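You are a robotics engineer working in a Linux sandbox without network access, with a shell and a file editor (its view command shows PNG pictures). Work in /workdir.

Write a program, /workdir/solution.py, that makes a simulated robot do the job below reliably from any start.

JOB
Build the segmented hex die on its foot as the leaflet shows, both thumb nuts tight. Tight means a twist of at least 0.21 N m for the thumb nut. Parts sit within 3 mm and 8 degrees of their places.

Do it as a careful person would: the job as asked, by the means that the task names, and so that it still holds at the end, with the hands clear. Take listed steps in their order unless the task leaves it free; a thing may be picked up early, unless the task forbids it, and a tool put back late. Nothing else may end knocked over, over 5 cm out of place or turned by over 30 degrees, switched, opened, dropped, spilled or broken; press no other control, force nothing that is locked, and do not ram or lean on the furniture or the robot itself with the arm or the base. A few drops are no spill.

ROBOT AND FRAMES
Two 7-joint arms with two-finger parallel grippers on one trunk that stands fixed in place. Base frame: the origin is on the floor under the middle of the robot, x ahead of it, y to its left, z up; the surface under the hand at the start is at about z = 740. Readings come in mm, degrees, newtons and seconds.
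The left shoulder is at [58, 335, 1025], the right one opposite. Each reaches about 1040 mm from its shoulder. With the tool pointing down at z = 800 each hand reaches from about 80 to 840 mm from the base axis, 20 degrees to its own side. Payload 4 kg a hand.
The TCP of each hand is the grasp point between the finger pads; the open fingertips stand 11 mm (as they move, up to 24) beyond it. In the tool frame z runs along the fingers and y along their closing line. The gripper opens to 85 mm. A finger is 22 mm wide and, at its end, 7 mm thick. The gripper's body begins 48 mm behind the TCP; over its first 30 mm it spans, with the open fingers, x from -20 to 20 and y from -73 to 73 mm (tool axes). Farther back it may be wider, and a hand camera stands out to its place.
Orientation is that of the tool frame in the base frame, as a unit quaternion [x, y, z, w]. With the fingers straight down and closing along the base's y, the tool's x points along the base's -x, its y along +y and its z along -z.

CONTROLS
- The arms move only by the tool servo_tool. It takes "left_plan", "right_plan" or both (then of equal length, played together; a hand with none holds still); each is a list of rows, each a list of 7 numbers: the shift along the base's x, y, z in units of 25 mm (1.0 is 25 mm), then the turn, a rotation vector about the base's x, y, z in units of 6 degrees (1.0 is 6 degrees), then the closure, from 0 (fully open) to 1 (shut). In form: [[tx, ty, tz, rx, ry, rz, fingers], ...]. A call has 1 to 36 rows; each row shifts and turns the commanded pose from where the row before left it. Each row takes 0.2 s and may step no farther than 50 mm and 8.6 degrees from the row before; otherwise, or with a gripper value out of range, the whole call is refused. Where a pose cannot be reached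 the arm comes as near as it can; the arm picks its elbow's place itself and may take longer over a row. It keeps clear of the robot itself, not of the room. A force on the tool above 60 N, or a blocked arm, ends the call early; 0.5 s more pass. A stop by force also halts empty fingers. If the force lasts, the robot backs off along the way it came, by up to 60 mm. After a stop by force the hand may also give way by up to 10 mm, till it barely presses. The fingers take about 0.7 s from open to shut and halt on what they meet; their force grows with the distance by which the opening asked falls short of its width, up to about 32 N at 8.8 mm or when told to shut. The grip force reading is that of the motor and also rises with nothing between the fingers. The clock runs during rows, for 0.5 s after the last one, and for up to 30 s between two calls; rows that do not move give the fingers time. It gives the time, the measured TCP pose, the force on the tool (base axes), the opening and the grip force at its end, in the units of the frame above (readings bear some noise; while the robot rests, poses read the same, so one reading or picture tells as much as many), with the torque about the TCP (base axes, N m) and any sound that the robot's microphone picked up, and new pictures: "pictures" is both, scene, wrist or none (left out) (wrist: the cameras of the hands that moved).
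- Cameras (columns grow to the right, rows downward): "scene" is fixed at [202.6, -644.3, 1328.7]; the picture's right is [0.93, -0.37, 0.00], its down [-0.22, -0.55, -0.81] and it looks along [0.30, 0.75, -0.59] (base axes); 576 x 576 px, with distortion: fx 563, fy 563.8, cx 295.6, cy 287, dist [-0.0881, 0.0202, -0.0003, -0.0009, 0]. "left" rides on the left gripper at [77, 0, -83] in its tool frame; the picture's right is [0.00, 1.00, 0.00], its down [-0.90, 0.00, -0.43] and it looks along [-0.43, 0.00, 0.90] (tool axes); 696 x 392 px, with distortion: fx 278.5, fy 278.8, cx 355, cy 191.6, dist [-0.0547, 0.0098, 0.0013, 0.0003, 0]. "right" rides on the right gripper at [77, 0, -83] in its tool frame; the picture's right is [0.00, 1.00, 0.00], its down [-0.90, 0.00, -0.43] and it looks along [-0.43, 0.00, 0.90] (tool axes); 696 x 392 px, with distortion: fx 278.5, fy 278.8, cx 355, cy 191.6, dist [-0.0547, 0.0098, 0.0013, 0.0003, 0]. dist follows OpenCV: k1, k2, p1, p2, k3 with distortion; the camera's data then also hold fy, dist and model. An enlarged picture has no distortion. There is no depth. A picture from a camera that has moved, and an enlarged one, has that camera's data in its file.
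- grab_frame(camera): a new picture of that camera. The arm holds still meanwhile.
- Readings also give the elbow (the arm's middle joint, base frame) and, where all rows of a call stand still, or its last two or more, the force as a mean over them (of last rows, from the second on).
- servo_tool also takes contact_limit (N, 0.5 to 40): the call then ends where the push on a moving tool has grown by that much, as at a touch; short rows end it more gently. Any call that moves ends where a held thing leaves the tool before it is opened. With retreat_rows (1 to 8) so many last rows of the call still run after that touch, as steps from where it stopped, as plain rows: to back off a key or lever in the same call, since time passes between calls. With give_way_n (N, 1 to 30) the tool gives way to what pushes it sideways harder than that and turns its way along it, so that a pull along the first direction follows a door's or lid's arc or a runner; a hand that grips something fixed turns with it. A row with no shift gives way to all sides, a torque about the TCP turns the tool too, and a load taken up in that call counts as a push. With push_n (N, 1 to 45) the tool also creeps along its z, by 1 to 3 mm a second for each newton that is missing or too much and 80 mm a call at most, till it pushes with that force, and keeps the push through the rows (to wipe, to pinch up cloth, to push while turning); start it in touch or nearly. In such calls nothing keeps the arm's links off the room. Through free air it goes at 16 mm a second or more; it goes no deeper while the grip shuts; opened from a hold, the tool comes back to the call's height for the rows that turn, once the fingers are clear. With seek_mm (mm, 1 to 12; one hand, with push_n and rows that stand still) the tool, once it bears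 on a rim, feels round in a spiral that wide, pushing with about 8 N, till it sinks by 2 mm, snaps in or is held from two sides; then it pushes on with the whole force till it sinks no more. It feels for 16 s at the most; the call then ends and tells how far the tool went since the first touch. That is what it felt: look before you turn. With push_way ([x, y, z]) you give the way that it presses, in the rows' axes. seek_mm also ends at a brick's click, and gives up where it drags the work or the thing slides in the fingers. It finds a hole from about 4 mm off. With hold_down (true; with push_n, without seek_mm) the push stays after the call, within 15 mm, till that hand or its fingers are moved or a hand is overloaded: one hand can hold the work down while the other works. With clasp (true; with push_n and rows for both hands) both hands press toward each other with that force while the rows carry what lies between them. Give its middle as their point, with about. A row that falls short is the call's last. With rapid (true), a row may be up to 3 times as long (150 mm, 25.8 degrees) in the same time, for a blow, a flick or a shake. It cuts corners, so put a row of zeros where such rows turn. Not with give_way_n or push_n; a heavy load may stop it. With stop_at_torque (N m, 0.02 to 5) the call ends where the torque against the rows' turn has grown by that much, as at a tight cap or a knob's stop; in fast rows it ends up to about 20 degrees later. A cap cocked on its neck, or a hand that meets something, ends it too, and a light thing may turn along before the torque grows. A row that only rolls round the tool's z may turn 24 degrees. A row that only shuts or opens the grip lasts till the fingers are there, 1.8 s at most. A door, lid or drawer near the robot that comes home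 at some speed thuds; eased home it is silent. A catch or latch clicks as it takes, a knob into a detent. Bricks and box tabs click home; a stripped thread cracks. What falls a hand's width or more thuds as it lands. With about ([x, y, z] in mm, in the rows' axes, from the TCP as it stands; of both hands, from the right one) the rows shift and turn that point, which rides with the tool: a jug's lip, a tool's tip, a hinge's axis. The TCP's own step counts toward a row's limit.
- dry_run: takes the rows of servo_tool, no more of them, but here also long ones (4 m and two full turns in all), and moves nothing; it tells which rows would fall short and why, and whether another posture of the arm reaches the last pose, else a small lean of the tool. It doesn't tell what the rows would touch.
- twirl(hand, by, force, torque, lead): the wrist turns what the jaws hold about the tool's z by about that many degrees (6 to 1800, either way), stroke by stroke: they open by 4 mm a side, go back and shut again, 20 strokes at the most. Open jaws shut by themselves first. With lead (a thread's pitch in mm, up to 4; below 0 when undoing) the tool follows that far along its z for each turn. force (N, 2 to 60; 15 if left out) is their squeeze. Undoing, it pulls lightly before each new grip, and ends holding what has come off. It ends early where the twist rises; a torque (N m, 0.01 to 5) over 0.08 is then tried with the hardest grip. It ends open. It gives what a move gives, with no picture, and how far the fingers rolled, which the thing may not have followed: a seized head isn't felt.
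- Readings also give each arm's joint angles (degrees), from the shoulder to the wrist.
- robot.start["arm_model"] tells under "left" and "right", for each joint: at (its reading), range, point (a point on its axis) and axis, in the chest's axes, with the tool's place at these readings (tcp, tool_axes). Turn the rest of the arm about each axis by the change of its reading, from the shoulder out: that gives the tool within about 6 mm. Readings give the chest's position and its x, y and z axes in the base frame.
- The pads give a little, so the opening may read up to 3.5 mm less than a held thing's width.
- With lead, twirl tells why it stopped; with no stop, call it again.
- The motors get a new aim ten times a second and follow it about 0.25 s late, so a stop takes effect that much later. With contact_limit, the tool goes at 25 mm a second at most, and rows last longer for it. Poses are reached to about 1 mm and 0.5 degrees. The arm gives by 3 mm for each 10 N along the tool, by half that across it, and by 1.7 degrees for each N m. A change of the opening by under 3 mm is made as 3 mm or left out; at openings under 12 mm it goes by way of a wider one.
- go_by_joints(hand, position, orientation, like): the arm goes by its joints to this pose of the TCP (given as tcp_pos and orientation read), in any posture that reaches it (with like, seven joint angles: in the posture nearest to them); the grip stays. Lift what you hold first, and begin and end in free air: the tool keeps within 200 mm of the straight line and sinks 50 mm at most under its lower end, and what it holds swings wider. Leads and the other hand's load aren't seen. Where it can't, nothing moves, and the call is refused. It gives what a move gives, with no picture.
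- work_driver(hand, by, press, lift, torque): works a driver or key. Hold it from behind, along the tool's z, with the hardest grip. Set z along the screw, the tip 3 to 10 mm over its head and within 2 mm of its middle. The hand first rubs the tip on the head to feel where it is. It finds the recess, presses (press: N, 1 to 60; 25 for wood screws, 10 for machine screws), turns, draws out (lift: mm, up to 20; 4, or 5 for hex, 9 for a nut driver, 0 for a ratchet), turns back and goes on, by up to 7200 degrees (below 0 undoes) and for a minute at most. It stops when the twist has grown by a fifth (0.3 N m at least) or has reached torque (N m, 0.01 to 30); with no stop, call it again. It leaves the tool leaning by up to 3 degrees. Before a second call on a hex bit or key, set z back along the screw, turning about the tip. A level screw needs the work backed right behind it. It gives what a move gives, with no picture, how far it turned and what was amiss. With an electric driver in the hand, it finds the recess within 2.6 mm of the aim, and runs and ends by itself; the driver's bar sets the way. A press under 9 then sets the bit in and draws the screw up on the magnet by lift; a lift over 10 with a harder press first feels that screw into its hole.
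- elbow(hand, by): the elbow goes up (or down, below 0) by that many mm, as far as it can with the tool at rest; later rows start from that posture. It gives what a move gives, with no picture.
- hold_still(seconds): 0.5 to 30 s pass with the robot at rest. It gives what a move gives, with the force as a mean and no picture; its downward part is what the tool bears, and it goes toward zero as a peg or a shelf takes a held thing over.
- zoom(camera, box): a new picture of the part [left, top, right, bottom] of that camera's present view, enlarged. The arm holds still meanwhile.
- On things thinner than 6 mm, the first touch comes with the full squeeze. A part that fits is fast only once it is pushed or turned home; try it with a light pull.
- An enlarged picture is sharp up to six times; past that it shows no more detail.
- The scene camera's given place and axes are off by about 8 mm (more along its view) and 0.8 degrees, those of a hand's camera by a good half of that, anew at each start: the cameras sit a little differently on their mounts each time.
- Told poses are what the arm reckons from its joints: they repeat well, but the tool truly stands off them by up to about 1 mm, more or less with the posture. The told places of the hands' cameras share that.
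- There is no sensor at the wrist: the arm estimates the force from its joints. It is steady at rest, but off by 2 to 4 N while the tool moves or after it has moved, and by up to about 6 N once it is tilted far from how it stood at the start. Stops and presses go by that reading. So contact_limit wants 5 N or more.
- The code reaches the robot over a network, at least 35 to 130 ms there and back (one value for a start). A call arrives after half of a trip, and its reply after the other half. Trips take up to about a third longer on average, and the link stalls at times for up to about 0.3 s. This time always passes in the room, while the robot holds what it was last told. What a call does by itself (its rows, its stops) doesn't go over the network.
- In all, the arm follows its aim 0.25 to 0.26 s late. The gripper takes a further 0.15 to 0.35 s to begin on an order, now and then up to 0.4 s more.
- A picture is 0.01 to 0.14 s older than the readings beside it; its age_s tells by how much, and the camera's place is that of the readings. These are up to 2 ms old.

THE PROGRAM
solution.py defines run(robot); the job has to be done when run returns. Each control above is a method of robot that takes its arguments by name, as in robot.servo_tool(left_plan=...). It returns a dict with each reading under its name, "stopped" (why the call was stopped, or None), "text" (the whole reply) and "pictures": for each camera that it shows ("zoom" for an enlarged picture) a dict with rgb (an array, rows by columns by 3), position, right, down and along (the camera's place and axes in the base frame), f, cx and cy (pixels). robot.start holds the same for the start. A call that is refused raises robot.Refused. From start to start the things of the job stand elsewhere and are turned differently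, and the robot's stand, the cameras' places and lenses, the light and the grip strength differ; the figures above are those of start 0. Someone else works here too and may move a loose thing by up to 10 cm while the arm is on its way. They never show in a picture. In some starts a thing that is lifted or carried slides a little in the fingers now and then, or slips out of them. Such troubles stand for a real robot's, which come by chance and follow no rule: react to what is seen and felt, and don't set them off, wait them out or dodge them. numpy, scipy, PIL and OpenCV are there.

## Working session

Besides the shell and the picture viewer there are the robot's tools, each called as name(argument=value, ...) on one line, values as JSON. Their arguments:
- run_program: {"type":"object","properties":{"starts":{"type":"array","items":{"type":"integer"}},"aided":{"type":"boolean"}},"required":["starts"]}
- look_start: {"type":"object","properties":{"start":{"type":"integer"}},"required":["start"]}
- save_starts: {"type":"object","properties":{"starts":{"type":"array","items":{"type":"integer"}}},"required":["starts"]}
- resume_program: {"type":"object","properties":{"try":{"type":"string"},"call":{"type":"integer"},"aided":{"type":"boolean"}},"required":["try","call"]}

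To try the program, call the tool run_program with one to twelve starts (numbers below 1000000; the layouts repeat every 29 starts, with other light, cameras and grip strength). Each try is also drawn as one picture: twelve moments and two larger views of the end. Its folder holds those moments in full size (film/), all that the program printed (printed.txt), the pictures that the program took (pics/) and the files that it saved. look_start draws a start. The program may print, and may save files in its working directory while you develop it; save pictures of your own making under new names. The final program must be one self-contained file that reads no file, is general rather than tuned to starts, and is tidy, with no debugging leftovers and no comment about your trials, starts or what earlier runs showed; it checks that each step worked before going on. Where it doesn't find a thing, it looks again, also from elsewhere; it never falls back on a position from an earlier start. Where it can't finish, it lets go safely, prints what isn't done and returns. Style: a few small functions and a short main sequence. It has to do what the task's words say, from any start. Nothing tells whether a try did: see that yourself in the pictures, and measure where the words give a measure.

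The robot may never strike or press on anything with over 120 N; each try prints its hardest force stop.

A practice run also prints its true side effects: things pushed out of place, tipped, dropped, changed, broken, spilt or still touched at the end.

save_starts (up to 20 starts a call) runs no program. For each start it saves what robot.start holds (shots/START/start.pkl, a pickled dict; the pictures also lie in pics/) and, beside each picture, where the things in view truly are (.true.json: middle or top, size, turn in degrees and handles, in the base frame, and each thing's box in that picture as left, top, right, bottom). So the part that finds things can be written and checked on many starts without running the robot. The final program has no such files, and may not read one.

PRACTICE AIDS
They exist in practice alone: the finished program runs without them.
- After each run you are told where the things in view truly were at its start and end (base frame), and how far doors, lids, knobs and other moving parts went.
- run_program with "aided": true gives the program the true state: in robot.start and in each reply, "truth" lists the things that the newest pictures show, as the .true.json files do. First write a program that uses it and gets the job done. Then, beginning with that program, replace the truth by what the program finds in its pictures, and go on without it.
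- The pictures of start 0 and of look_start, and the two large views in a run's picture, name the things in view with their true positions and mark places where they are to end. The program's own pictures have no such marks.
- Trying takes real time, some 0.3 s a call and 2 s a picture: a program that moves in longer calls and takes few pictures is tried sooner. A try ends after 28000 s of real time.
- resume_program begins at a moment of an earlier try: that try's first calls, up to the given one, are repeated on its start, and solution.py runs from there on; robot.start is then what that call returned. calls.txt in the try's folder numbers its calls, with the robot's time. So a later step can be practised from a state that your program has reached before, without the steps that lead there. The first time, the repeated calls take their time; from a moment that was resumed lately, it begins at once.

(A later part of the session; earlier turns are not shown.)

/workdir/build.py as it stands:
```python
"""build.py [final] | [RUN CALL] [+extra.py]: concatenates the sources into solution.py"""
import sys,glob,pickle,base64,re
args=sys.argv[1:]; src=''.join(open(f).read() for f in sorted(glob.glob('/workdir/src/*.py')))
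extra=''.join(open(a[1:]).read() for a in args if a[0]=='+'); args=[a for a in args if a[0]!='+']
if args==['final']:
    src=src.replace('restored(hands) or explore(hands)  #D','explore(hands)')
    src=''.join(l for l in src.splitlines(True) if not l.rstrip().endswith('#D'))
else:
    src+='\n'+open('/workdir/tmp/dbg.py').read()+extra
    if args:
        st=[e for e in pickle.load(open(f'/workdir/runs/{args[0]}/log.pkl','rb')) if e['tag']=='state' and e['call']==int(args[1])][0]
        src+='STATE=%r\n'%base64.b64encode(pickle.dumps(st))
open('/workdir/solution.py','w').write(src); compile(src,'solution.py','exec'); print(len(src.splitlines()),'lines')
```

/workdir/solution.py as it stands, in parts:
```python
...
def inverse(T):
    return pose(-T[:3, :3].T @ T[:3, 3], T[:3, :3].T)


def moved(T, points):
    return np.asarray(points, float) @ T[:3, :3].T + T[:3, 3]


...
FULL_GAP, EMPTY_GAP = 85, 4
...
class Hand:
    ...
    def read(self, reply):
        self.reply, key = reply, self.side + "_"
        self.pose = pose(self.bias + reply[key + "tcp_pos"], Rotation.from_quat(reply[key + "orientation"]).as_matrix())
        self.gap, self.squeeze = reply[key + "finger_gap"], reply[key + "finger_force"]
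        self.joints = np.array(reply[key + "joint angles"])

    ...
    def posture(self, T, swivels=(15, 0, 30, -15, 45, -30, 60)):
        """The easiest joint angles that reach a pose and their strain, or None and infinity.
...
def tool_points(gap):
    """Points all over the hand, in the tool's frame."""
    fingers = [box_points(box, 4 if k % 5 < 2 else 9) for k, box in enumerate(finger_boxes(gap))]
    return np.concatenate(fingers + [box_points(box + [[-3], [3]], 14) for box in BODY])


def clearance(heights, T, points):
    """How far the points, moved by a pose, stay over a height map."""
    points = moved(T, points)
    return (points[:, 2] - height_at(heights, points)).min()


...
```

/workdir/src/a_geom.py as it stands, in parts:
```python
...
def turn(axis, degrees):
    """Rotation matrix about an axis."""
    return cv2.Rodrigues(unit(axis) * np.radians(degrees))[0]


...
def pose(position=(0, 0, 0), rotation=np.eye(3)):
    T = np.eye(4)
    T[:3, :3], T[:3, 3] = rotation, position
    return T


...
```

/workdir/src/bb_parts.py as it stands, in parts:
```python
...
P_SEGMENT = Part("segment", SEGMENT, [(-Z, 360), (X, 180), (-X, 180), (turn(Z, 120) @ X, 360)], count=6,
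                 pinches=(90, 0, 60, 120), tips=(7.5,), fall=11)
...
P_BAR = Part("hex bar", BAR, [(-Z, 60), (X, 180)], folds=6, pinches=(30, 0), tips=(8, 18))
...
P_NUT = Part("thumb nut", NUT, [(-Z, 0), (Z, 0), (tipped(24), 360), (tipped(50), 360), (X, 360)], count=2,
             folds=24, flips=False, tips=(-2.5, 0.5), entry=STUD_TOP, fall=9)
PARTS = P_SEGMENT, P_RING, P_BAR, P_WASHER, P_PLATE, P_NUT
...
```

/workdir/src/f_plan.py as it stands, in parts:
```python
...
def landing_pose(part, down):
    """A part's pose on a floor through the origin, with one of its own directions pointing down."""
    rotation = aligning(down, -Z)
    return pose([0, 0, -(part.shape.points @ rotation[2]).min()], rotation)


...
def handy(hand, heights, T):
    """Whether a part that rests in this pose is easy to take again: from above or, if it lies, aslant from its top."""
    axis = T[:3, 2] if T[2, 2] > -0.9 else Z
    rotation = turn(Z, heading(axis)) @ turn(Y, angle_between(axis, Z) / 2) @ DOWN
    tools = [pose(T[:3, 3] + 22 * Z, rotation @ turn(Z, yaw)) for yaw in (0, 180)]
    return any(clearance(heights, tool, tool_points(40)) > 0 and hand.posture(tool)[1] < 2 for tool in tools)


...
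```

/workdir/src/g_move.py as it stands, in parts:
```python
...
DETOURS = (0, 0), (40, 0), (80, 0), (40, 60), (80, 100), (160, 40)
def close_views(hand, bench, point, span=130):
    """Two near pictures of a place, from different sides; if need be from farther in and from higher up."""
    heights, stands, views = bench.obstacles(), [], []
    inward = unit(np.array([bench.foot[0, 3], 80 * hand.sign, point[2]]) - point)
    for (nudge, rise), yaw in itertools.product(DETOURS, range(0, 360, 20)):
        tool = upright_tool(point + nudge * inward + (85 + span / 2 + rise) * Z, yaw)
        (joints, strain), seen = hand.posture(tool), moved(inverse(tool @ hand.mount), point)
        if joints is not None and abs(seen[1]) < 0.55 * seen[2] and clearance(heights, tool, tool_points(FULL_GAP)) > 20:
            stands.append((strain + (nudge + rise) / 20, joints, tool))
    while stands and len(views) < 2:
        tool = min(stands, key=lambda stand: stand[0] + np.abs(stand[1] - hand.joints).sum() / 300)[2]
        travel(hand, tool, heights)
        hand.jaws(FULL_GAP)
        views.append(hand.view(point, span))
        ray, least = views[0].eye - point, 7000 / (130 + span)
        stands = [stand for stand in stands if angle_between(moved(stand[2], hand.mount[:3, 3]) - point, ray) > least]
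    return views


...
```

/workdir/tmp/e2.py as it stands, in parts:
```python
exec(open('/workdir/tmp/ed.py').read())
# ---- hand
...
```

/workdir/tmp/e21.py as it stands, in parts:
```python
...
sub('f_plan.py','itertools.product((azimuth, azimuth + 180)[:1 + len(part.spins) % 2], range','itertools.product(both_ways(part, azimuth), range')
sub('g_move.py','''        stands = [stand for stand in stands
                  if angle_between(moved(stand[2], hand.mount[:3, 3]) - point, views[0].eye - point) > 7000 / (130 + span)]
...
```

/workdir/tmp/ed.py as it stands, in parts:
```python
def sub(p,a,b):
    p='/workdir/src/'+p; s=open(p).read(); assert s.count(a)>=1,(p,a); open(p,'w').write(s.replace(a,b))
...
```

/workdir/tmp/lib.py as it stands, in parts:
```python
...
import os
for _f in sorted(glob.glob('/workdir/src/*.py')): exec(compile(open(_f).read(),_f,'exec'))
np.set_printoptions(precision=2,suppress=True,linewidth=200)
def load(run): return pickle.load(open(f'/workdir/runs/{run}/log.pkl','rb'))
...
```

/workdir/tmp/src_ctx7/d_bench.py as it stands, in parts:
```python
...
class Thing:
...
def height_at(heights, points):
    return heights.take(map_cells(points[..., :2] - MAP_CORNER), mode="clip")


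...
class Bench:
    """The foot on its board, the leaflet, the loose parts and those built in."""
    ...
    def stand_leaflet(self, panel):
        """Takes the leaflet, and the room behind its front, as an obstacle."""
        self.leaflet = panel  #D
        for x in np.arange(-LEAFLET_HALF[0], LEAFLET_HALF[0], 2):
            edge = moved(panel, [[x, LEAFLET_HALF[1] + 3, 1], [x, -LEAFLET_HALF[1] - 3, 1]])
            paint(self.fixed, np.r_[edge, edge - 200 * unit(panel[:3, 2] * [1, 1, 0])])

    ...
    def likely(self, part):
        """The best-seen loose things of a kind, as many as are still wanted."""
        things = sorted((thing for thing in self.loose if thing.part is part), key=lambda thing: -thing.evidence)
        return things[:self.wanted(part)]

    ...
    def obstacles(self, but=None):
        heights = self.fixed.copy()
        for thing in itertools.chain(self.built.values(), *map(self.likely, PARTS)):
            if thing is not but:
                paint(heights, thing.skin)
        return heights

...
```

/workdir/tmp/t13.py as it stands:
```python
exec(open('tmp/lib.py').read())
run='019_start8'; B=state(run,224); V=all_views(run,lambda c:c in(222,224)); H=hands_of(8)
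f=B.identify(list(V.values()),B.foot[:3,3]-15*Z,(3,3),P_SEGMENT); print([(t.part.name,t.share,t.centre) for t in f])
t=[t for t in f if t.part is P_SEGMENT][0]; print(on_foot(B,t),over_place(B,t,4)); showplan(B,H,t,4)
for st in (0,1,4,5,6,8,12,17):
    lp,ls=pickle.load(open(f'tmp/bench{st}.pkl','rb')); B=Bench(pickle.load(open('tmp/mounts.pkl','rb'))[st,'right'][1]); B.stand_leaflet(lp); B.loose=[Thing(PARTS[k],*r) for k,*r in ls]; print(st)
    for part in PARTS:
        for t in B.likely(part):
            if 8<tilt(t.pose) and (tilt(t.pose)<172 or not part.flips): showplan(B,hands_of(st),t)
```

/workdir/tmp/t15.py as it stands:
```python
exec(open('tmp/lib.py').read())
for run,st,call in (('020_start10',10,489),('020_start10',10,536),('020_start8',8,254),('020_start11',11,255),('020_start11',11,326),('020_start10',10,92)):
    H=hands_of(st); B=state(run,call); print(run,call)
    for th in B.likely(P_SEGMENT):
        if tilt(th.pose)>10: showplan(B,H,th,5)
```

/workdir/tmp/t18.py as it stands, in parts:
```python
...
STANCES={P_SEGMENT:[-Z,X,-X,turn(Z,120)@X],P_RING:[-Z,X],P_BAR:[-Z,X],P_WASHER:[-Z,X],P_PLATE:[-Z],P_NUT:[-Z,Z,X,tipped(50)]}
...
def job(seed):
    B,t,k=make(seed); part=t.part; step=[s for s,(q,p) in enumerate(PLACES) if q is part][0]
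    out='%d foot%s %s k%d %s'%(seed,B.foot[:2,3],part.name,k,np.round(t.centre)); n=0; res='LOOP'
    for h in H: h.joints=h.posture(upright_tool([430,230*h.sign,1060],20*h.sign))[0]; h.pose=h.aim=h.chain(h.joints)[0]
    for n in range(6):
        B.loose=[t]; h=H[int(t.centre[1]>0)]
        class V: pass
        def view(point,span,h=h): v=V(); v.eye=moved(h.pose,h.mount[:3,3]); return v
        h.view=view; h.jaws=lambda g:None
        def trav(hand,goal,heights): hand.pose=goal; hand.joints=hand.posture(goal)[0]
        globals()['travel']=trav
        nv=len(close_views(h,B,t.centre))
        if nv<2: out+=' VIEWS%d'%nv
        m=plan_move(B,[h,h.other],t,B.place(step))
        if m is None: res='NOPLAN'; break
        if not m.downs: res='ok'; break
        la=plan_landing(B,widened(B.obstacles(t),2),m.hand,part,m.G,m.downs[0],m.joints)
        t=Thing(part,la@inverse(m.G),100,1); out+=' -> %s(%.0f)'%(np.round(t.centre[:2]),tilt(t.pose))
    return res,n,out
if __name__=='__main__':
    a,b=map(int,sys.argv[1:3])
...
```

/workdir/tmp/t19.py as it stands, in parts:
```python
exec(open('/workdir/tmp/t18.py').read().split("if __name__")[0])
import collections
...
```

```bash
cd /workdir
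python tmp/t15.py; python tmp/t13.py 2>&1 | cut -c1-200 | tail -24; python build.py final; python tmp/lint.py | grep -v "unused local"; python build.py
```

```text
020_start10 489
   segment [108.67   0.11 -17.27] down[ 1.   -0.09 -0.  ] right cost 19.9 tilt 0 cz -0.00 w 23.7 -> down [1.   0.09 0.  ] land [108.93 -61.18   2.71] axis [-0.05  0.07 -1.  ] tip [ 6.23 -0.   -0.  ] path 5 zmax 45 1.3s
020_start10 536
   segment [ 97.51 -21.77 -17.27] down[ 1.    0.08 -0.  ] right cost 19.9 tilt 0 cz 0.00 w 23.7 -> down [ 1.    0.08 -0.  ] land [106.73 -79.29   2.63] axis [ 0.08 -0.04 -1.  ] tip [ 6.23 -0.   -0.  ] path 8 zmax 45 1.3s
020_start8 254
   NO PLAN segment [ 465.79 -182.39  759.19] [ 1.   -0.05 -0.  ] 0.4s
   segment [ 154.51 -153.36  -29.26] down[ 1.   -0.09  0.  ] right cost 15.2 tilt 20 cz 0.00 w 23.7 -> down [-0. -0. -1.] land [  90.49 -179.68    8.09] axis [ 0.    0.94 -0.34] tip [ 2.48 -0.    5.92] path 28 zmax 33 0.9s
020_start11 255
   NO PLAN segment [562.63 -34.73 759.31] [-1.    0.08  0.  ] 0.3s
   NO PLAN segment [578.17 -48.24 761.06] [ 0.5  -0.87 -0.  ] 0.7s
   NO PLAN segment [630.14  99.67 761.83] [-1.    0.08 -0.  ] 0.3s
020_start11 326
   NO PLAN segment [577.97 -48.5  761.07] [ 0.51 -0.86  0.  ] 0.6s
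   NO PLAN segment [563.39 -35.27 759.33] [-1.   -0.04 -0.  ] 0.3s
020_start10 92
   segment [-13.88 -27.9    6.73] down[1.   0.08 0.  ] right cost 21.6 tilt 0 cz -0.00 w 23.7 -> down [1.   0.08 0.  ] land [ 96.36 -63.     2.61] axis [ 0.07 -0.04 -1.  ] tip [ 5.23  0.   18.  ] path 6 zmax 96 1.1s
   segment [-159.87  -61.47  -29.13] down[-1.    0.01  0.  ] right cost 12.4 tilt 25 cz 0.00 w 23.7 -> down [-0. -0. -1.] land [108.02 -40.62   1.97] axis [ 0.    0.91 -0.42] tip [-0.94  0.   -2.11] path 26 zmax 94 1.5s
   segment [  28.09 -321.82  -27.11] down[-0.49  0.87 -0.  ] right cost 12.6 tilt 50 cz 0.00 w 17.9 -> down [-0. -0. -1.] land [  43.85 -273.41    5.6 ] axis [-0.32  0.56 -0.77] tip [ 0.1   0.01 -6.87
   thumb nut [-146.18  209.85  -21.57] down[ 1.   -0.01  0.  ] left cost 19.9 tilt 25 cz 0.00 w 27.4 -> down [-1. -0.  0.] land [-68.07 226.8    6.6 ] axis [-0.21 -0.37 -0.91] tip [-4.53 -0.    2.11] 
5
   segment [  60.53 -316.68  -29.21] down[1.   0.08 0.01] right cost 14.8 tilt 19 cz -0.00 w 23.7 -> down [-0. -0. -1.] land [ -36.   -259.71    8.2 ] axis [ 0.    0.94 -0.34] tip [2.72 0.   6.03] pat
   stress ring [-144.24  200.98  -14.67] down[-0.3   0.01 -0.95] right cost 1.7 tilt 17 cz -0.00 w 59.0 0.2s
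   hex bar [-166.41 -166.85  -26.3 ] down[1.   0.01 0.  ] right cost 12.6 tilt 30 cz 0.00 w 23.1 -> down [-0. -0. -1.] land [ -72.   -217.01   13.44] axis [ 0.    0.87 -0.5 ] tip [-3.69 -0.   -4.51] p
   thumb nut [ 139.45 -166.45  -23.36] down[-0.84  0.01 -0.54] right cost 13.3 tilt 8 cz -0.00 w 27.4 -> down [-0. -0. -1.] land [108.   -36.89  -0.12] axis [ 0.    0.91 -0.42] tip [-4.53  0.    5.89]
6
   washer [-103.25  297.09  -21.74] down[-0.41 -0.02 -0.91] left cost 2.3 tilt 24 cz 0.00 w 46.8 0.1s
   thumb nut [-38.99 300.32 -25.35] down[-0.34 -0.15 -0.93] left cost 1.9 tilt 22 cz -0.00 w 27.4 0.1s
8
   segment [ 154.67 -153.48  -29.06] down[ 1.   -0.09 -0.01] right cost 14.8 tilt 20 cz 0.00 w 23.7 -> down [-0. -0. -1.] land [  90.   -199.84    8.03] axis [ 0.    0.94 -0.34] tip [ 2.59 -0.    5.87
   segment [160.81 -58.41 -27.52] down[-0.48  0.87  0.  ] right cost 18.0 tilt 37 cz -0.48 w 13.6 -> down [-0. -0. -1.] land [  31.69 -183.61    2.14] axis [-0.45  0.78 -0.42] tip [-0.06  5.37 -2.09] 
   thumb nut [-162.83  168.47  -27.65] down[ 0.01 -0.01  1.  ] left cost 15.8 tilt 36 cz 0.00 w 27.4 -> down [-1.  0.  0.] land [-92.5  188.95   0.35] axis [-0.71 -0.41 -0.57] tip [-2.9   0.    1.46] 
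   thumb nut [-98.34 304.78 -21.58] down[ 1.   -0.08 -0.01] left cost 14.7 tilt 49 cz 0.00 w 27.4 -> down [-0. -0. -1.] land [-102.01  250.38    6.28] axis [-0.32 -0.56 -0.77] tip [ 3.21 -0.    4.17] 
12
   segment [-153.79 -156.64  -28.94] down[ 1.   -0.08  0.01] right cost 14.5 tilt 25 cz -0.00 w 23.7 -> down [-0. -0. -1.] land [  63.88 -137.11    0.23] axis [-0.45  0.78 -0.42] tip [ 1.88 -0.   -3.8
   segment [-159.93   33.81  -25.96] down[-0.5   0.87 -0.  ] right cost 12.6 tilt 45 cz -0.00 w 17.9 -> down [-0. -0. -1.] land [ -74.72 -139.91    4.7 ] axis [-0.71  0.   -0.71] tip [-0.8   1.58 -6.3
   hex bar [  27.52 -327.61  -26.4 ] down[ 1.    0.   -0.01] right cost 12.4 tilt 50 cz -0.00 w 23.1 -> down [-0. -0. -1.] land [  43.35 -192.72   17.44] axis [-0.32  0.56 -0.77] tip [ 0.67  0.   -6.8
   thumb nut [-143.8   239.01  -23.82] down[-0.71 -0.05 -0.7 ] left cost 13.1 tilt 14 cz 0.00 w 27.4 -> down [-0. -0. -1.] land [ -9.7  274.37   3.17] axis [-0.43 -0.75 -0.5 ] tip [-3.88 -0.    7.35] 
17
   segment [-151.44 -186.89  -29.56] down[-1.    0.02 -0.  ] right cost 12.7 tilt 25 cz -0.00 w 23.7 -> down [-0. -0. -1.] land [-108.   -180.7     1.97] axis [ 0.    0.91 -0.42] tip [-0.94 -0.   -2.1
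   washer [-133.41   48.61  -20.63] down[-0.5   0.03 -0.87] left cost 1.9 tilt 30 cz 0.00 w 46.8 0.1s
   thumb nut [-145.64  115.19  -24.56] down[-0.71 -0.06 -0.7 ] right cost 12.8 tilt 4 cz 0.00 w 27.4 -> down [-0. -0. -1.] land [-100.86  167.63    3.98] axis [-0.38  0.66 -0.64] tip [-3.83 -0.    4.7
1760 lines
unused globals ['run']
unused attrs set()
long lines [1187]
1844 lines
```

```bash
cd /workdir; sed 's#/workdir/src/\*.py#/workdir/tmp/src_ctx7/*.py#' tmp/lib.py > tmp/lib_old.py; sed 's#tmp/lib.py#tmp/lib_old.py#' tmp/t15.py > tmp/t15o.py; python tmp/t15o.py | cut -c1-150; python build.py final >/dev/null; sed -n 1187p solution.py; python - <<'E'
exec(open('/workdir/tmp/ed.py').read())
sub('g_move.py',"""        (joints, strain), seen = hand.posture(tool), moved(inverse(tool @ hand.mount), point)
        if joints is not None and abs(seen[1]) < 0.55 * seen[2] and clearance(heights, tool, tool_points(FULL_GAP)) > 20:
""","""        (joints, strain), (_, down, ahead) = hand.posture(tool), moved(inverse(tool @ hand.mount), point)
        if joints is not None and abs(down) < 0.55 * ahead and clearance(heights, tool, tool_points(FULL_GAP)) > 20:
""")
E
python build.py final; python tmp/lint.py | grep -v "unused local"; python build.py
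```

```text
020_start10 489
   segment [108.67   0.11 -17.27] down[ 1.   -0.09 -0.  ] right cost 16.9 tilt 0 cz -0.00 w 23.7 -> down [1.   0.09 0.  ] land [  72.29 -201.48    2.7
020_start10 536
   segment [ 97.51 -21.77 -17.27] down[ 1.    0.08 -0.  ] right cost 16.9 tilt 0 cz 0.00 w 23.7 -> down [ 1.    0.08 -0.  ] land [  72.03 -198.48    2
020_start8 254
   NO PLAN segment [ 465.79 -182.39  759.19] [ 1.   -0.05 -0.  ] 0.3s
   segment [ 154.51 -153.36  -29.26] down[ 1.   -0.09  0.  ] right cost 15.2 tilt 20 cz 0.00 w 23.7 -> down [-0. -0. -1.] land [  90.49 -179.68    8.0
020_start11 255
   NO PLAN segment [562.63 -34.73 759.31] [-1.    0.08  0.  ] 0.4s
   NO PLAN segment [578.17 -48.24 761.06] [ 0.5  -0.87 -0.  ] 0.7s
   NO PLAN segment [630.14  99.67 761.83] [-1.    0.08 -0.  ] 0.4s
020_start11 326
   NO PLAN segment [577.97 -48.5  761.07] [ 0.51 -0.86  0.  ] 0.7s
   NO PLAN segment [563.39 -35.27 759.33] [-1.   -0.04 -0.  ] 0.4s
020_start10 92
   segment [-13.88 -27.9    6.73] down[1.   0.08 0.  ] right cost 18.6 tilt 0 cz -0.00 w 23.7 -> down [1.   0.08 0.  ] land [  50.09 -208.46    2.61] 
   segment [-159.87  -61.47  -29.13] down[-1.    0.01  0.  ] right cost 12.4 tilt 25 cz 0.00 w 23.7 -> down [-0. -0. -1.] land [ 10.2  182.08   1.97] 
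        if joints is not None and abs(seen[1]) < 0.55 * seen[2] and clearance(heights, tool, tool_points(FULL_GAP)) > 20:
1760 lines
unused globals ['run']
unused attrs set()
long lines []
1844 lines
```

```bash
cd /workdir; cat > tmp/t20.py <<'E'
exec(open('/workdir/tmp/t18.py').read().split("if __name__")[0].replace("B.loose=[t]; h=","B.loose=B.rest+[t]; h=").replace("nv=len(close_views(h,B,t.centre))","nv=2"))
def make(seed):
    rng=np.random.default_rng(seed); st=int(rng.choice([0,1,4,5,6,8,12,17]))
    lp,ls=pickle.load(open(f'tmp/bench{st}.pkl','rb')); B=Bench(pickle.load(open('tmp/mounts.pkl','rb'))[st,'right'][1]); B.stand_leaflet(lp); B.loose=[Thing(PARTS[k],*r) for k,*r in ls]
    part=[P_SEGMENT,P_SEGMENT,P_SEGMENT,P_BAR,P_NUT][rng.integers(5)]; k=rng.integers(1,len(STANCES[part]))
    keep=[t for p in PARTS for t in B.likely(p)]; keep.remove(B.likely(part)[0]); B.loose=B.rest=keep; hs=B.obstacles(); F=B.foot
    while True:
        p=F[:3,3]+[rng.uniform(-170,170),rng.uniform(-200,200),0]
        T=pose(p,turn(Z,rng.uniform(0,360)))@landing_pose(part,STANCES[part][k]); T[2,3]-=F[2,3]
        sk=moved(T,part.skin); ring=np.array([sk+[a,b,0] for a in(-2,2) for b in (-2,2)]).reshape(-1,3); h=height_at(hs,ring)
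        if np.ptp(h)<1 and h.max()<755 and sk[:,0].min()>185: T[2,3]+=h.max(); break
    return B,Thing(part,T,1000,1),k
exec("if __name__"+open('/workdir/tmp/t18.py').read().split("if __name__")[1])
E
time timeout 560 python tmp/t20.py 0 200
```

```text
Counter({('ok', 1): 161, ('ok', 2): 27, ('NOPLAN', 0): 10, ('ok', 3): 1, ('LOOP', 5): 1})
NOPLAN 0 44 foot[454.4  -88.98] segment k3 [515. -42. 761.]
NOPLAN 0 83 foot[454.4  -88.98] segment k2 [369.  66. 759.]
NOPLAN 0 87 foot[454.15  59.95] segment k1 [348.  76. 758.]
NOPLAN 0 91 foot[454.4  -88.98] segment k2 [ 563. -172.  759.]
NOPLAN 0 96 foot[455.33 -39.92] hex bar k1 [612. 124. 749.]
NOPLAN 0 110 foot[454.15  59.95] thumb nut k2 [526.  61. 765.]
ok 3 120 foot[455.86  59.83] thumb nut k1 [619. 118. 747.] -> [474. 200.](180) -> [474. 240.](90) -> [456. 260.](0)
NOPLAN 0 130 foot[454.4  -88.98] segment k2 [ 388. -126.  759.]
LOOP 5 133 foot[454.15  59.95] thumb nut k1 [519. -55. 760.] -> [ 544. -100.](90) -> [ 544. -100.](90) -> [ 544. -100.](90) -> [ 544. -100.](90) -> [ 544. -100.](90) -> [ 544. -100.](90)
NOPLAN 0 175 foot[454.4  -88.98] segment k1 [391.  33. 759.]
NOPLAN 0 176 foot[404.14 -39.78] thumb nut k2 [551. 108. 754.]
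NOPLAN 0 182 foot[455.33 -39.92] segment k1 [384. -11. 758.]
real	3m12.574s
user	6m20.152s
sys	0m1.636s
```

run_program(starts=[14,33,43,44,45,59,61,67,63,72])

```text
start 14: the program ran to its end; ended at 1356 s after 623 calls; force stops 0; side effects: none; picture: runs/024_start14/film.png
truly, at the start (base frame, mm): carbide segment middle [441.0, 255.0, 770.0], turned 41.0 degrees; carbide segment middle [429.0, -53.0, 770.0], turned -158.0 degrees; carbide segment middle [477.0, -110.0, 770.0], turned -132.0 degrees; carbide segment middle [237.0, 132.0, 748.0], turned 96.0 degrees; carbide segment middle [507.0, 112.0, 770.0], turned -140.0 degrees; carbide segment middle [481.0, -152.0, 770.0], turned -7.0 degrees; stress ring middle [284.0, 55.0, 765.0], turned -125.0 degrees; hexagon setting bar middle [511.0, 48.0, 782.0], turned -63.0 degrees; face washer middle [264.0, 295.0, 752.0], turned 64.0 degrees; clamp plate middle [493.0, 260.0, 764.0], turned -90.0 degrees; thumb nut middle [359.0, 338.0, 760.0], turned -1.0 degrees; thumb nut middle [401.0, 360.0, 750.0], turned 85.0 degrees; die foot middle [405.0, 60.0, 794.0], turned -90.0 degrees; hex die board middle [405.0, 60.0, 750.0], turned -90.0 degrees; hex die leaflet middle [677.0, -56.0, 873.0], turned -88.0 degrees
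truly, at the end (base frame, mm): carbide segment middle [391.0, 69.0, 786.0], turned 149.0 degrees; carbide segment middle [420.0, 51.0, 786.0], turned -32.0 degrees; carbide segment middle [420.0, 68.0, 786.0], turned 29.0 degrees; stress ring middle [406.0, 60.0, 789.0], turned -155.0 degrees; hexagon setting bar middle [406.0, 60.0, 806.0], turned -31.0 degrees; face washer middle [406.0, 60.0, 808.0], turned 52.0 degrees; clamp plate middle [405.0, 60.0, 818.0], turned -91.0 degrees; thumb nut middle [406.0, 110.0, 830.0], turned -44.0 degrees; thumb nut middle [405.0, 10.0, 830.0], turned -32.0 degrees; cloth middle [526.0, -620.0, 761.0], its own corners [[436.0, -705.0, 750.0], [436.0, -599.0, 747.0], [604.0, -615.0, 741.0], [538.0, -723.0, 746.0]], 23% lying open
Trying again: the segment has turned in the fingers.
Trying again: the segment has turned in the fingers.
Trying again: the fingers shut to 13 mm on the washer.
The die is built and both thumb nuts are tight.
end real 1753 cpu 76 calls 623 mem 313

start 33: the program ran to its end; ended at 1280 s after 613 calls; force stops 0; side effects: none; picture: runs/024_start33/film.png
truly, at the start (base frame, mm): carbide segment middle [565.0, 109.0, 770.0], turned 80.0 degrees; carbide segment middle [475.0, -50.0, 770.0], turned -98.0 degrees; carbide segment middle [539.0, -127.0, 770.0], turned 69.0 degrees; carbide segment middle [484.0, -262.0, 748.0], turned -160.0 degrees; carbide segment middle [460.0, -86.0, 770.0], turned 101.0 degrees; carbide segment middle [541.0, 22.0, 770.0], turned -94.0 degrees; stress ring middle [338.0, 111.0, 765.0], turned 115.0 degrees; hexagon setting bar middle [551.0, -43.0, 782.0], turned 98.0 degrees; face washer middle [427.0, 331.0, 756.0], turned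 132.0 degrees; clamp plate middle [543.0, 260.0, 764.0], turned -90.0 degrees; thumb nut middle [329.0, 1.0, 760.0], turned -150.0 degrees; thumb nut middle [309.0, 269.0, 754.0], turned 88.0 degrees; die foot middle [455.0, 60.0, 794.0], turned -90.0 degrees; hex die board middle [455.0, 60.0, 750.0], turned -90.0 degrees; hex die leaflet middle [757.0, 8.0, 873.0], turned -97.0 degrees
truly, at the end (base frame, mm): carbide segment middle [470.0, 52.0, 786.0], turned -31.0 degrees; carbide segment middle [470.0, 69.0, 786.0], turned 29.0 degrees; carbide segment middle [455.0, 77.0, 786.0], turned 89.0 degrees; carbide segment middle [455.0, 43.0, 786.0], turned -91.0 degrees; carbide segment middle [440.0, 69.0, 786.0], turned 149.0 degrees; stress ring middle [455.0, 60.0, 789.0], turned 125.0 degrees; hexagon setting bar middle [456.0, 61.0, 806.0], turned 89.0 degrees; face washer middle [455.0, 61.0, 808.0], turned 120.0 degrees; clamp plate middle [455.0, 60.0, 818.0], turned -91.0 degrees; thumb nut middle [456.0, 110.0, 830.0], turned -157.0 degrees; thumb nut middle [454.0, 10.0, 830.0], turned 108.0 degrees; cloth middle [576.0, -620.0, 761.0], its own corners [[486.0, -705.0, 750.0], [486.0, -599.0, 747.0], [654.0, -615.0, 741.0], [588.0, -723.0, 746.0]], 23% lying open
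Trying again: the segment has turned in the fingers.
Trying again: the stress ring sits badly in the fingers.
The die is built and both thumb nuts are tight.
end real 1711 cpu 84 calls 613 mem 312

start 43: the program ran to its end; ended at 1387 s after 626 calls; force stops 0; side effects: none; picture: runs/024_start43/film.png
truly, at the start (base frame, mm): carbide segment middle [441.0, 255.0, 770.0], turned 41.0 degrees; carbide segment middle [429.0, -53.0, 770.0], turned -158.0 degrees; carbide segment middle [477.0, -110.0, 770.0], turned -132.0 degrees; carbide segment middle [237.0, 132.0, 748.0], turned 96.0 degrees; carbide segment middle [507.0, 112.0, 770.0], turned -140.0 degrees; carbide segment middle [481.0, -152.0, 770.0], turned -7.0 degrees; stress ring middle [284.0, 55.0, 765.0], turned -125.0 degrees; hexagon setting bar middle [511.0, 48.0, 782.0], turned -63.0 degrees; face washer middle [264.0, 295.0, 752.0], turned 64.0 degrees; clamp plate middle [493.0, 260.0, 764.0], turned -90.0 degrees; thumb nut middle [359.0, 338.0, 760.0], turned -1.0 degrees; thumb nut middle [401.0, 360.0, 750.0], turned 85.0 degrees; die foot middle [405.0, 60.0, 794.0], turned -90.0 degrees; hex die board middle [405.0, 60.0, 750.0], turned -90.0 degrees; hex die leaflet middle [677.0, -56.0, 873.0], turned -88.0 degrees
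truly, at the end (base frame, mm): carbide segment middle [406.0, 78.0, 786.0], turned 89.0 degrees; carbide segment middle [420.0, 69.0, 786.0], turned 29.0 degrees; carbide segment middle [420.0, 52.0, 786.0], turned -30.0 degrees; stress ring middle [405.0, 60.0, 789.0], turned -112.0 degrees; hexagon setting bar middle [405.0, 61.0, 806.0], turned -91.0 degrees; face washer middle [405.0, 60.0, 808.0], turned 61.0 degrees; clamp plate middle [405.0, 61.0, 818.0], turned -91.0 degrees; thumb nut middle [406.0, 110.0, 830.0], turned -50.0 degrees; thumb nut middle [404.0, 10.0, 830.0], turned -35.0 degrees; cloth middle [526.0, -620.0, 761.0], its own corners [[436.0, -705.0, 750.0], [436.0, -599.0, 747.0], [604.0, -615.0, 741.0], [538.0, -723.0, 746.0]], 23% lying open
Trying again: the segment has turned in the fingers.
Trying again: the fingers shut to 14 mm on the washer.
Trying again: the washer has left the fingers.
The die is built and both thumb nuts are tight.
end real 1827 cpu 95 calls 626 mem 312

start 44: the program ran to its end; ended at 1309 s after 599 calls; force stops 0; side effects: none; picture: runs/024_start44/film.png
truly, at the start (base frame, mm): carbide segment middle [470.0, -419.0, 770.0], turned -90.0 degrees; carbide segment middle [312.0, -401.0, 770.0], turned -1.0 degrees; carbide segment middle [420.0, -453.0, 747.0], turned 178.0 degrees; carbide segment middle [295.0, -179.0, 770.0], turned 138.0 degrees; carbide segment middle [420.0, -252.0, 770.0], turned 172.0 degrees; carbide segment middle [246.0, -239.0, 747.0], turned 99.0 degrees; stress ring middle [299.0, 7.0, 765.0], turned 10.0 degrees; hexagon setting bar middle [567.0, -292.0, 750.0], turned -104.0 degrees; face washer middle [280.0, -89.0, 756.0], turned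 -9.0 degrees; clamp plate middle [493.0, 60.0, 764.0], turned -90.0 degrees; thumb nut middle [497.0, -212.0, 760.0], turned 88.0 degrees; thumb nut middle [412.0, -1.0, 760.0], turned -15.0 degrees; hex die leaflet middle [716.0, -109.0, 873.0], turned -87.0 degrees; die foot middle [405.0, -140.0, 794.0], turned -90.0 degrees; hex die board middle [405.0, -140.0, 750.0], turned -90.0 degrees
truly, at the end (base frame, mm): carbide segment middle [390.0, -131.0, 786.0], turned 149.0 degrees; carbide segment middle [420.0, -149.0, 786.0], turned -30.0 degrees; carbide segment middle [390.0, -148.0, 786.0], turned -150.0 degrees; carbide segment middle [420.0, -132.0, 786.0], turned 29.0 degrees; carbide segment middle [404.0, -157.0, 786.0], turned -90.0 degrees; carbide segment middle [405.0, -122.0, 786.0], turned 91.0 degrees; stress ring middle [405.0, -140.0, 789.0], turned -19.0 degrees; hexagon setting bar middle [405.0, -140.0, 806.0], turned 95.0 degrees; face washer middle [405.0, -140.0, 808.0], turned -39.0 degrees; clamp plate middle [405.0, -140.0, 818.0], turned -91.0 degrees; thumb nut middle [405.0, -90.0, 830.0], turned 72.0 degrees; thumb nut middle [404.0, -190.0, 830.0], turned -71.0 degrees; cloth middle [526.0, -820.0, 761.0], its own corners [[436.0, -905.0, 750.0], [436.0, -799.0, 747.0], [604.0, -815.0, 741.0], [538.0, -923.0, 746.0]], 23% lying open
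The die is built and both thumb nuts are tight.
end real 1722 cpu 73 calls 599 mem 314

start 45: the program ran to its end; ended at 1300 s after 575 calls; force stops 0; side effects: none; picture: runs/024_start45/film.png
truly, at the start (base frame, mm): carbide segment middle [425.0, -168.0, 770.0], turned 69.0 degrees; carbide segment middle [283.0, -231.0, 770.0], turned -146.0 degrees; carbide segment middle [506.0, -290.0, 770.0], turned 79.0 degrees; carbide segment middle [254.0, -74.0, 747.0], turned -90.0 degrees; carbide segment middle [473.0, -118.0, 770.0], turned 152.0 degrees; carbide segment middle [359.0, -307.0, 770.0], turned 47.0 degrees; stress ring middle [300.0, 6.0, 765.0], turned 1.0 degrees; hexagon setting bar middle [429.0, -323.0, 782.0], turned 70.0 degrees; face washer middle [283.0, 113.0, 756.0], turned 146.0 degrees; clamp plate middle [493.0, 160.0, 764.0], turned -90.0 degrees; thumb nut middle [525.0, -51.0, 760.0], turned -110.0 degrees; thumb nut middle [386.0, 62.0, 760.0], turned 28.0 degrees; hex die leaflet middle [674.0, -3.0, 873.0], turned -91.0 degrees; die foot middle [405.0, -40.0, 794.0], turned -90.0 degrees; hex die board middle [405.0, -40.0, 750.0], turned -90.0 degrees
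truly, at the end (base frame, mm): carbide segment middle [390.0, -31.0, 786.0], turned 150.0 degrees; carbide segment middle [405.0, -57.0, 786.0], turned -91.0 degrees; carbide segment middle [420.0, -32.0, 786.0], turned 29.0 degrees; stress ring middle [405.0, -39.0, 789.0], turned -31.0 degrees; hexagon setting bar middle [406.0, -40.0, 806.0], turned 89.0 degrees; face washer middle [405.0, -40.0, 808.0], turned 112.0 degrees; clamp plate middle [405.0, -40.0, 818.0], turned -90.0 degrees; thumb nut middle [405.0, -90.0, 830.0], turned -126.0 degrees; thumb nut middle [406.0, 10.0, 830.0], turned -1.0 degrees; cloth middle [526.0, -720.0, 761.0], its own corners [[436.0, -805.0, 750.0], [436.0, -699.0, 747.0], [604.0, -714.0, 741.0], [538.0, -823.0, 746.0]], 23% lying open
Trying again: the thumb nut is no longer where it was.
The die is built and both thumb nuts are tight.
end real 1713 cpu 72 calls 575 mem 312

start 59: the program ran to its end; ended at 1226 s after 555 calls; force stops 0; side effects: none; picture: runs/024_start59/film.png
truly, at the start (base frame, mm): carbide segment middle [250.0, -302.0, 747.0], turned -72.0 degrees; carbide segment middle [335.0, 102.0, 770.0], turned 162.0 degrees; carbide segment middle [296.0, -17.0, 770.0], turned 83.0 degrees; carbide segment middle [566.0, -41.0, 747.0], turned -54.0 degrees; carbide segment middle [283.0, -210.0, 770.0], turned -90.0 degrees; carbide segment middle [513.0, -247.0, 770.0], turned 48.0 degrees; stress ring middle [409.0, 238.0, 765.0], turned -176.0 degrees; hexagon setting bar middle [319.0, 47.0, 782.0], turned 69.0 degrees; face washer middle [301.0, -107.0, 756.0], turned 97.0 degrees; clamp plate middle [493.0, 160.0, 764.0], turned -90.0 degrees; thumb nut middle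 [265.0, 96.0, 750.0], turned 62.0 degrees; thumb nut middle [513.0, 5.0, 760.0], turned 151.0 degrees; die foot middle [405.0, -40.0, 794.0], turned -90.0 degrees; hex die board middle [405.0, -40.0, 750.0], turned -90.0 degrees; hex die leaflet middle [684.0, -70.0, 873.0], turned -86.0 degrees
truly, at the end (base frame, mm): carbide segment middle [420.0, -31.0, 786.0], turned 29.0 degrees; carbide segment middle [405.0, -57.0, 786.0], turned -90.0 degrees; carbide segment middle [405.0, -22.0, 786.0], turned 89.0 degrees; carbide segment middle [420.0, -48.0, 786.0], turned -31.0 degrees; carbide segment middle [390.0, -31.0, 786.0], turned 150.0 degrees; stress ring middle [405.0, -40.0, 789.0], turned 164.0 degrees; hexagon setting bar middle [405.0, -40.0, 806.0], turned 89.0 degrees; face washer middle [405.0, -40.0, 808.0], turned 91.0 degrees; clamp plate middle [405.0, -40.0, 818.0], turned -90.0 degrees; thumb nut middle [404.0, -90.0, 830.0], turned -47.0 degrees; thumb nut middle [405.0, 10.0, 830.0], turned 105.0 degrees; cloth middle [526.0, -720.0, 761.0], its own corners [[436.0, -805.0, 750.0], [436.0, -699.0, 747.0], [604.0, -714.0, 741.0], [538.0, -823.0, 746.0]], 23% lying open
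The die is built and both thumb nuts are tight.
end real 1589 cpu 68 calls 555 mem 313

start 61: the program ran to its end; ended at 1188 s after 564 calls; force stops 0; side effects: none; picture: runs/024_start61/film.png
truly, at the start (base frame, mm): carbide segment middle [287.0, -6.0, 770.0], turned -114.0 degrees; carbide segment middle [547.0, -198.0, 758.0], turned -168.0 degrees; carbide segment middle [291.0, -179.0, 770.0], turned 64.0 degrees; carbide segment middle [389.0, -228.0, 770.0], turned 145.0 degrees; carbide segment middle [525.0, -56.0, 770.0], turned 124.0 degrees; carbide segment middle [499.0, -136.0, 770.0], turned 70.0 degrees; stress ring middle [381.0, 69.0, 765.0], turned -88.0 degrees; hexagon setting bar middle [474.0, -82.0, 782.0], turned 144.0 degrees; face washer middle [428.0, 142.0, 756.0], turned 8.0 degrees; clamp plate middle [493.0, 160.0, 764.0], turned -90.0 degrees; thumb nut middle [544.0, 17.0, 752.0], turned -125.0 degrees; thumb nut middle [488.0, 24.0, 760.0], turned -179.0 degrees; hex die leaflet middle [711.0, -103.0, 873.0], turned -94.0 degrees; die foot middle [405.0, -40.0, 794.0], turned -90.0 degrees; hex die board middle [405.0, -40.0, 750.0], turned -90.0 degrees
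truly, at the end (base frame, mm): carbide segment middle [420.0, -30.0, 786.0], turned 30.0 degrees; carbide segment middle [390.0, -48.0, 786.0], turned -150.0 degrees; carbide segment middle [405.0, -22.0, 786.0], turned 90.0 degrees; carbide segment middle [405.0, -57.0, 786.0], turned -91.0 degrees; carbide segment middle [390.0, -31.0, 786.0], turned 149.0 degrees; carbide segment middle [420.0, -48.0, 786.0], turned -30.0 degrees; stress ring middle [405.0, -40.0, 789.0], turned -89.0 degrees; hexagon setting bar middle [405.0, -39.0, 806.0], turned 149.0 degrees; face washer middle [405.0, -39.0, 808.0], turned -8.0 degrees; clamp plate middle [405.0, -40.0, 818.0], turned -90.0 degrees; thumb nut middle [405.0, -89.0, 830.0], turned 74.0 degrees; thumb nut middle [406.0, 11.0, 830.0], turned 149.0 degrees; cloth middle [526.0, -720.0, 761.0], its own corners [[436.0, -805.0, 750.0], [436.0, -699.0, 747.0], [604.0, -714.0, 741.0], [538.0, -823.0, 746.0]], 23% lying open
Trying again: the fingers shut to 0 mm on the thumb nut.
The die is built and both thumb nuts are tight.
end real 1583 cpu 72 calls 564 mem 311

start 67: the program ran to its end; ended at 1317 s after 591 calls; force stops 0; side effects: none; picture: runs/024_start67/film.png
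truly, at the start (base frame, mm): carbide segment middle [520.0, -6.0, 770.0], turned -62.0 degrees; carbide segment middle [464.0, -311.0, 770.0], turned -177.0 degrees; carbide segment middle [276.0, -112.0, 770.0], turned 138.0 degrees; carbide segment middle [377.0, -290.0, 770.0], turned -165.0 degrees; carbide segment middle [244.0, -319.0, 747.0], turned 105.0 degrees; carbide segment middle [444.0, -212.0, 770.0], turned 58.0 degrees; stress ring middle [300.0, 45.0, 765.0], turned -159.0 degrees; hexagon setting bar middle [318.0, -360.0, 750.0], turned -38.0 degrees; face washer middle [397.0, 216.0, 756.0], turned 114.0 degrees; clamp plate middle [493.0, 160.0, 764.0], turned -90.0 degrees; thumb nut middle [300.0, -70.0, 760.0], turned 171.0 degrees; thumb nut middle [265.0, 245.0, 752.0], turned 167.0 degrees; hex die leaflet middle [671.0, -37.0, 873.0], turned -86.0 degrees; die foot middle [405.0, -40.0, 794.0], turned -90.0 degrees; hex die board middle [405.0, -40.0, 750.0], turned -90.0 degrees
truly, at the end (base frame, mm): carbide segment middle [405.0, -57.0, 786.0], turned -88.0 degrees; carbide segment middle [405.0, -22.0, 786.0], turned 89.0 degrees; carbide segment middle [420.0, -31.0, 786.0], turned 30.0 degrees; carbide segment middle [420.0, -48.0, 786.0], turned -31.0 degrees; carbide segment middle [390.0, -31.0, 786.0], turned 151.0 degrees; stress ring middle [405.0, -39.0, 789.0], turned -177.0 degrees; hexagon setting bar middle [406.0, -40.0, 806.0], turned 29.0 degrees; face washer middle [405.0, -40.0, 808.0], turned 113.0 degrees; clamp plate middle [405.0, -39.0, 818.0], turned -91.0 degrees; thumb nut middle [406.0, 10.0, 830.0], turned 133.0 degrees; thumb nut middle [405.0, -90.0, 830.0], turned 82.0 degrees; cloth middle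 [526.0, -720.0, 761.0], its own corners [[436.0, -805.0, 750.0], [436.0, -699.0, 747.0], [604.0, -714.0, 741.0], [538.0, -823.0, 746.0]], 23% lying open
Trying again: the thumb nut is no longer where it was.
The die is built and both thumb nuts are tight.
end real 1696 cpu 78 calls 591 mem 313

start 63: the program ran to its end; ended at 1325 s after 609 calls; force stops 0; side effects: none; picture: runs/024_start63/film.png
truly, at the start (base frame, mm): carbide segment middle [466.0, -75.0, 770.0], turned 142.0 degrees; carbide segment middle [584.0, -365.0, 770.0], turned -23.0 degrees; carbide segment middle [646.0, -293.0, 770.0], turned 152.0 degrees; carbide segment middle [464.0, -221.0, 770.0], turned -49.0 degrees; carbide segment middle [616.0, -406.0, 747.0], turned -5.0 degrees; carbide segment middle [563.0, -211.0, 770.0], turned 72.0 degrees; stress ring middle [411.0, 110.0, 761.0], turned -130.0 degrees; hexagon setting bar middle [389.0, -257.0, 750.0], turned -93.0 degrees; face washer middle [496.0, 186.0, 756.0], turned -3.0 degrees; clamp plate middle [643.0, 110.0, 764.0], turned -90.0 degrees; thumb nut middle [694.0, -256.0, 752.0], turned 94.0 degrees; thumb nut middle [661.0, -46.0, 760.0], turned -57.0 degrees; die foot middle [555.0, -90.0, 794.0], turned -90.0 degrees; hex die board middle [555.0, -90.0, 750.0], turned -90.0 degrees; hex die leaflet middle [854.0, -96.0, 873.0], turned -98.0 degrees
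truly, at the end (base frame, mm): carbide segment middle [570.0, -99.0, 786.0], turned -31.0 degrees; carbide segment middle [555.0, -73.0, 786.0], turned 90.0 degrees; carbide segment middle [554.0, -107.0, 786.0], turned -91.0 degrees; carbide segment middle [570.0, -82.0, 786.0], turned 30.0 degrees; carbide segment middle [540.0, -98.0, 786.0], turned -152.0 degrees; carbide segment middle [540.0, -81.0, 786.0], turned 150.0 degrees; stress ring middle [555.0, -90.0, 789.0], turned -61.0 degrees; hexagon setting bar middle [555.0, -90.0, 806.0], turned 29.0 degrees; face washer middle [555.0, -90.0, 808.0], turned -18.0 degrees; clamp plate middle [555.0, -90.0, 818.0], turned -91.0 degrees; thumb nut middle [554.0, -140.0, 830.0], turned 174.0 degrees; thumb nut middle [555.0, -40.0, 830.0], turned -100.0 degrees
Trying again: the stress ring has left the fingers.
Trying again: the hex bar has turned in the fingers.
The die is built and both thumb nuts are tight.
end real 1740 cpu 71 calls 609 mem 314

start 72: the program ran to its end; ended at 2048 s after 801 calls; force stops 0; side effects: hexdie foot tipped; hexdie foot is still touched; picture: runs/024_start72/film.png
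truly, at the start (base frame, mm): carbide segment middle [441.0, 255.0, 770.0], turned 41.0 degrees; carbide segment middle [429.0, -53.0, 770.0], turned -158.0 degrees; carbide segment middle [477.0, -110.0, 770.0], turned -132.0 degrees; carbide segment middle [237.0, 132.0, 748.0], turned 96.0 degrees; carbide segment middle [507.0, 112.0, 770.0], turned -140.0 degrees; carbide segment middle [481.0, -152.0, 770.0], turned -7.0 degrees; stress ring middle [284.0, 55.0, 765.0], turned -125.0 degrees; hexagon setting bar middle [511.0, 48.0, 782.0], turned -63.0 degrees; face washer middle [264.0, 295.0, 752.0], turned 64.0 degrees; clamp plate middle [493.0, 260.0, 764.0], turned -90.0 degrees; thumb nut middle [359.0, 338.0, 760.0], turned -1.0 degrees; thumb nut middle [401.0, 360.0, 750.0], turned 85.0 degrees; die foot middle [405.0, 60.0, 794.0], turned -90.0 degrees; hex die board middle [405.0, 60.0, 750.0], turned -90.0 degrees; hex die leaflet middle [677.0, -56.0, 873.0], turned -88.0 degrees
truly, at the end (base frame, mm): carbide segment middle [395.0, 190.0, 770.0], turned -31.0 degrees; carbide segment middle [378.0, 295.0, 759.0], turned -5.0 degrees; carbide segment middle [395.0, 207.0, 770.0], turned 29.0 degrees; carbide segment middle [345.0, 285.0, 759.0], turned -143.0 degrees; carbide segment middle [379.0, 183.0, 771.0], turned -88.0 degrees; carbide segment middle [434.0, 242.0, 759.0], turned -71.0 degrees; stress ring middle [379.0, 198.0, 765.0], turned 129.0 degrees; hexagon setting bar middle [367.0, 196.0, 779.0], turned 176.0 degrees; face washer middle [405.0, 61.0, 756.0], turned 30.0 degrees; clamp plate middle [493.0, 260.0, 764.0], turned -90.0 degrees; thumb nut middle [359.0, 338.0, 760.0], turned -1.0 degrees; thumb nut middle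 [401.0, 360.0, 750.0], turned 84.0 degrees; cloth middle [526.0, -620.0, 761.0], its own corners [[436.0, -705.0, 750.0], [436.0, -599.0, 747.0], [604.0, -615.0, 741.0], [538.0, -723.0, 746.0]], 23% lying open
Trying again: the segment has turned in the fingers.
Trying again: the segment has turned in the fingers.
Trying again: the segment has turned in the fingers.
Trying again: the hex bar does not go into its place.
Trying again: the fingers shut to 12 mm on the washer.
Trying again: the washer is no longer where it was.
Trying again: the fingers met something on their way to the washer.
Trying again: the fingers met something on their way to the washer.
Trying again: the fingers met something on their way to the washer.
Trying again: the fingers met something on their way to the washer.
Trying again: the fingers met something on their way to the washer.
Trying again: the fingers met something on their way to the washer.
Trying again: the fingers met something on their way to the washer.
Trying again: the washer does not sit in its place.
Trying again: the washer is no longer where it was.
Trying again: the washer is no longer where it was.
Trying again: no washer is to be seen.
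Trying again: no washer is to be seen.
Not done: washer, clamp plate, thumb nut, thumb nut.
end real 2205 cpu 287 calls 799 mem 333
```

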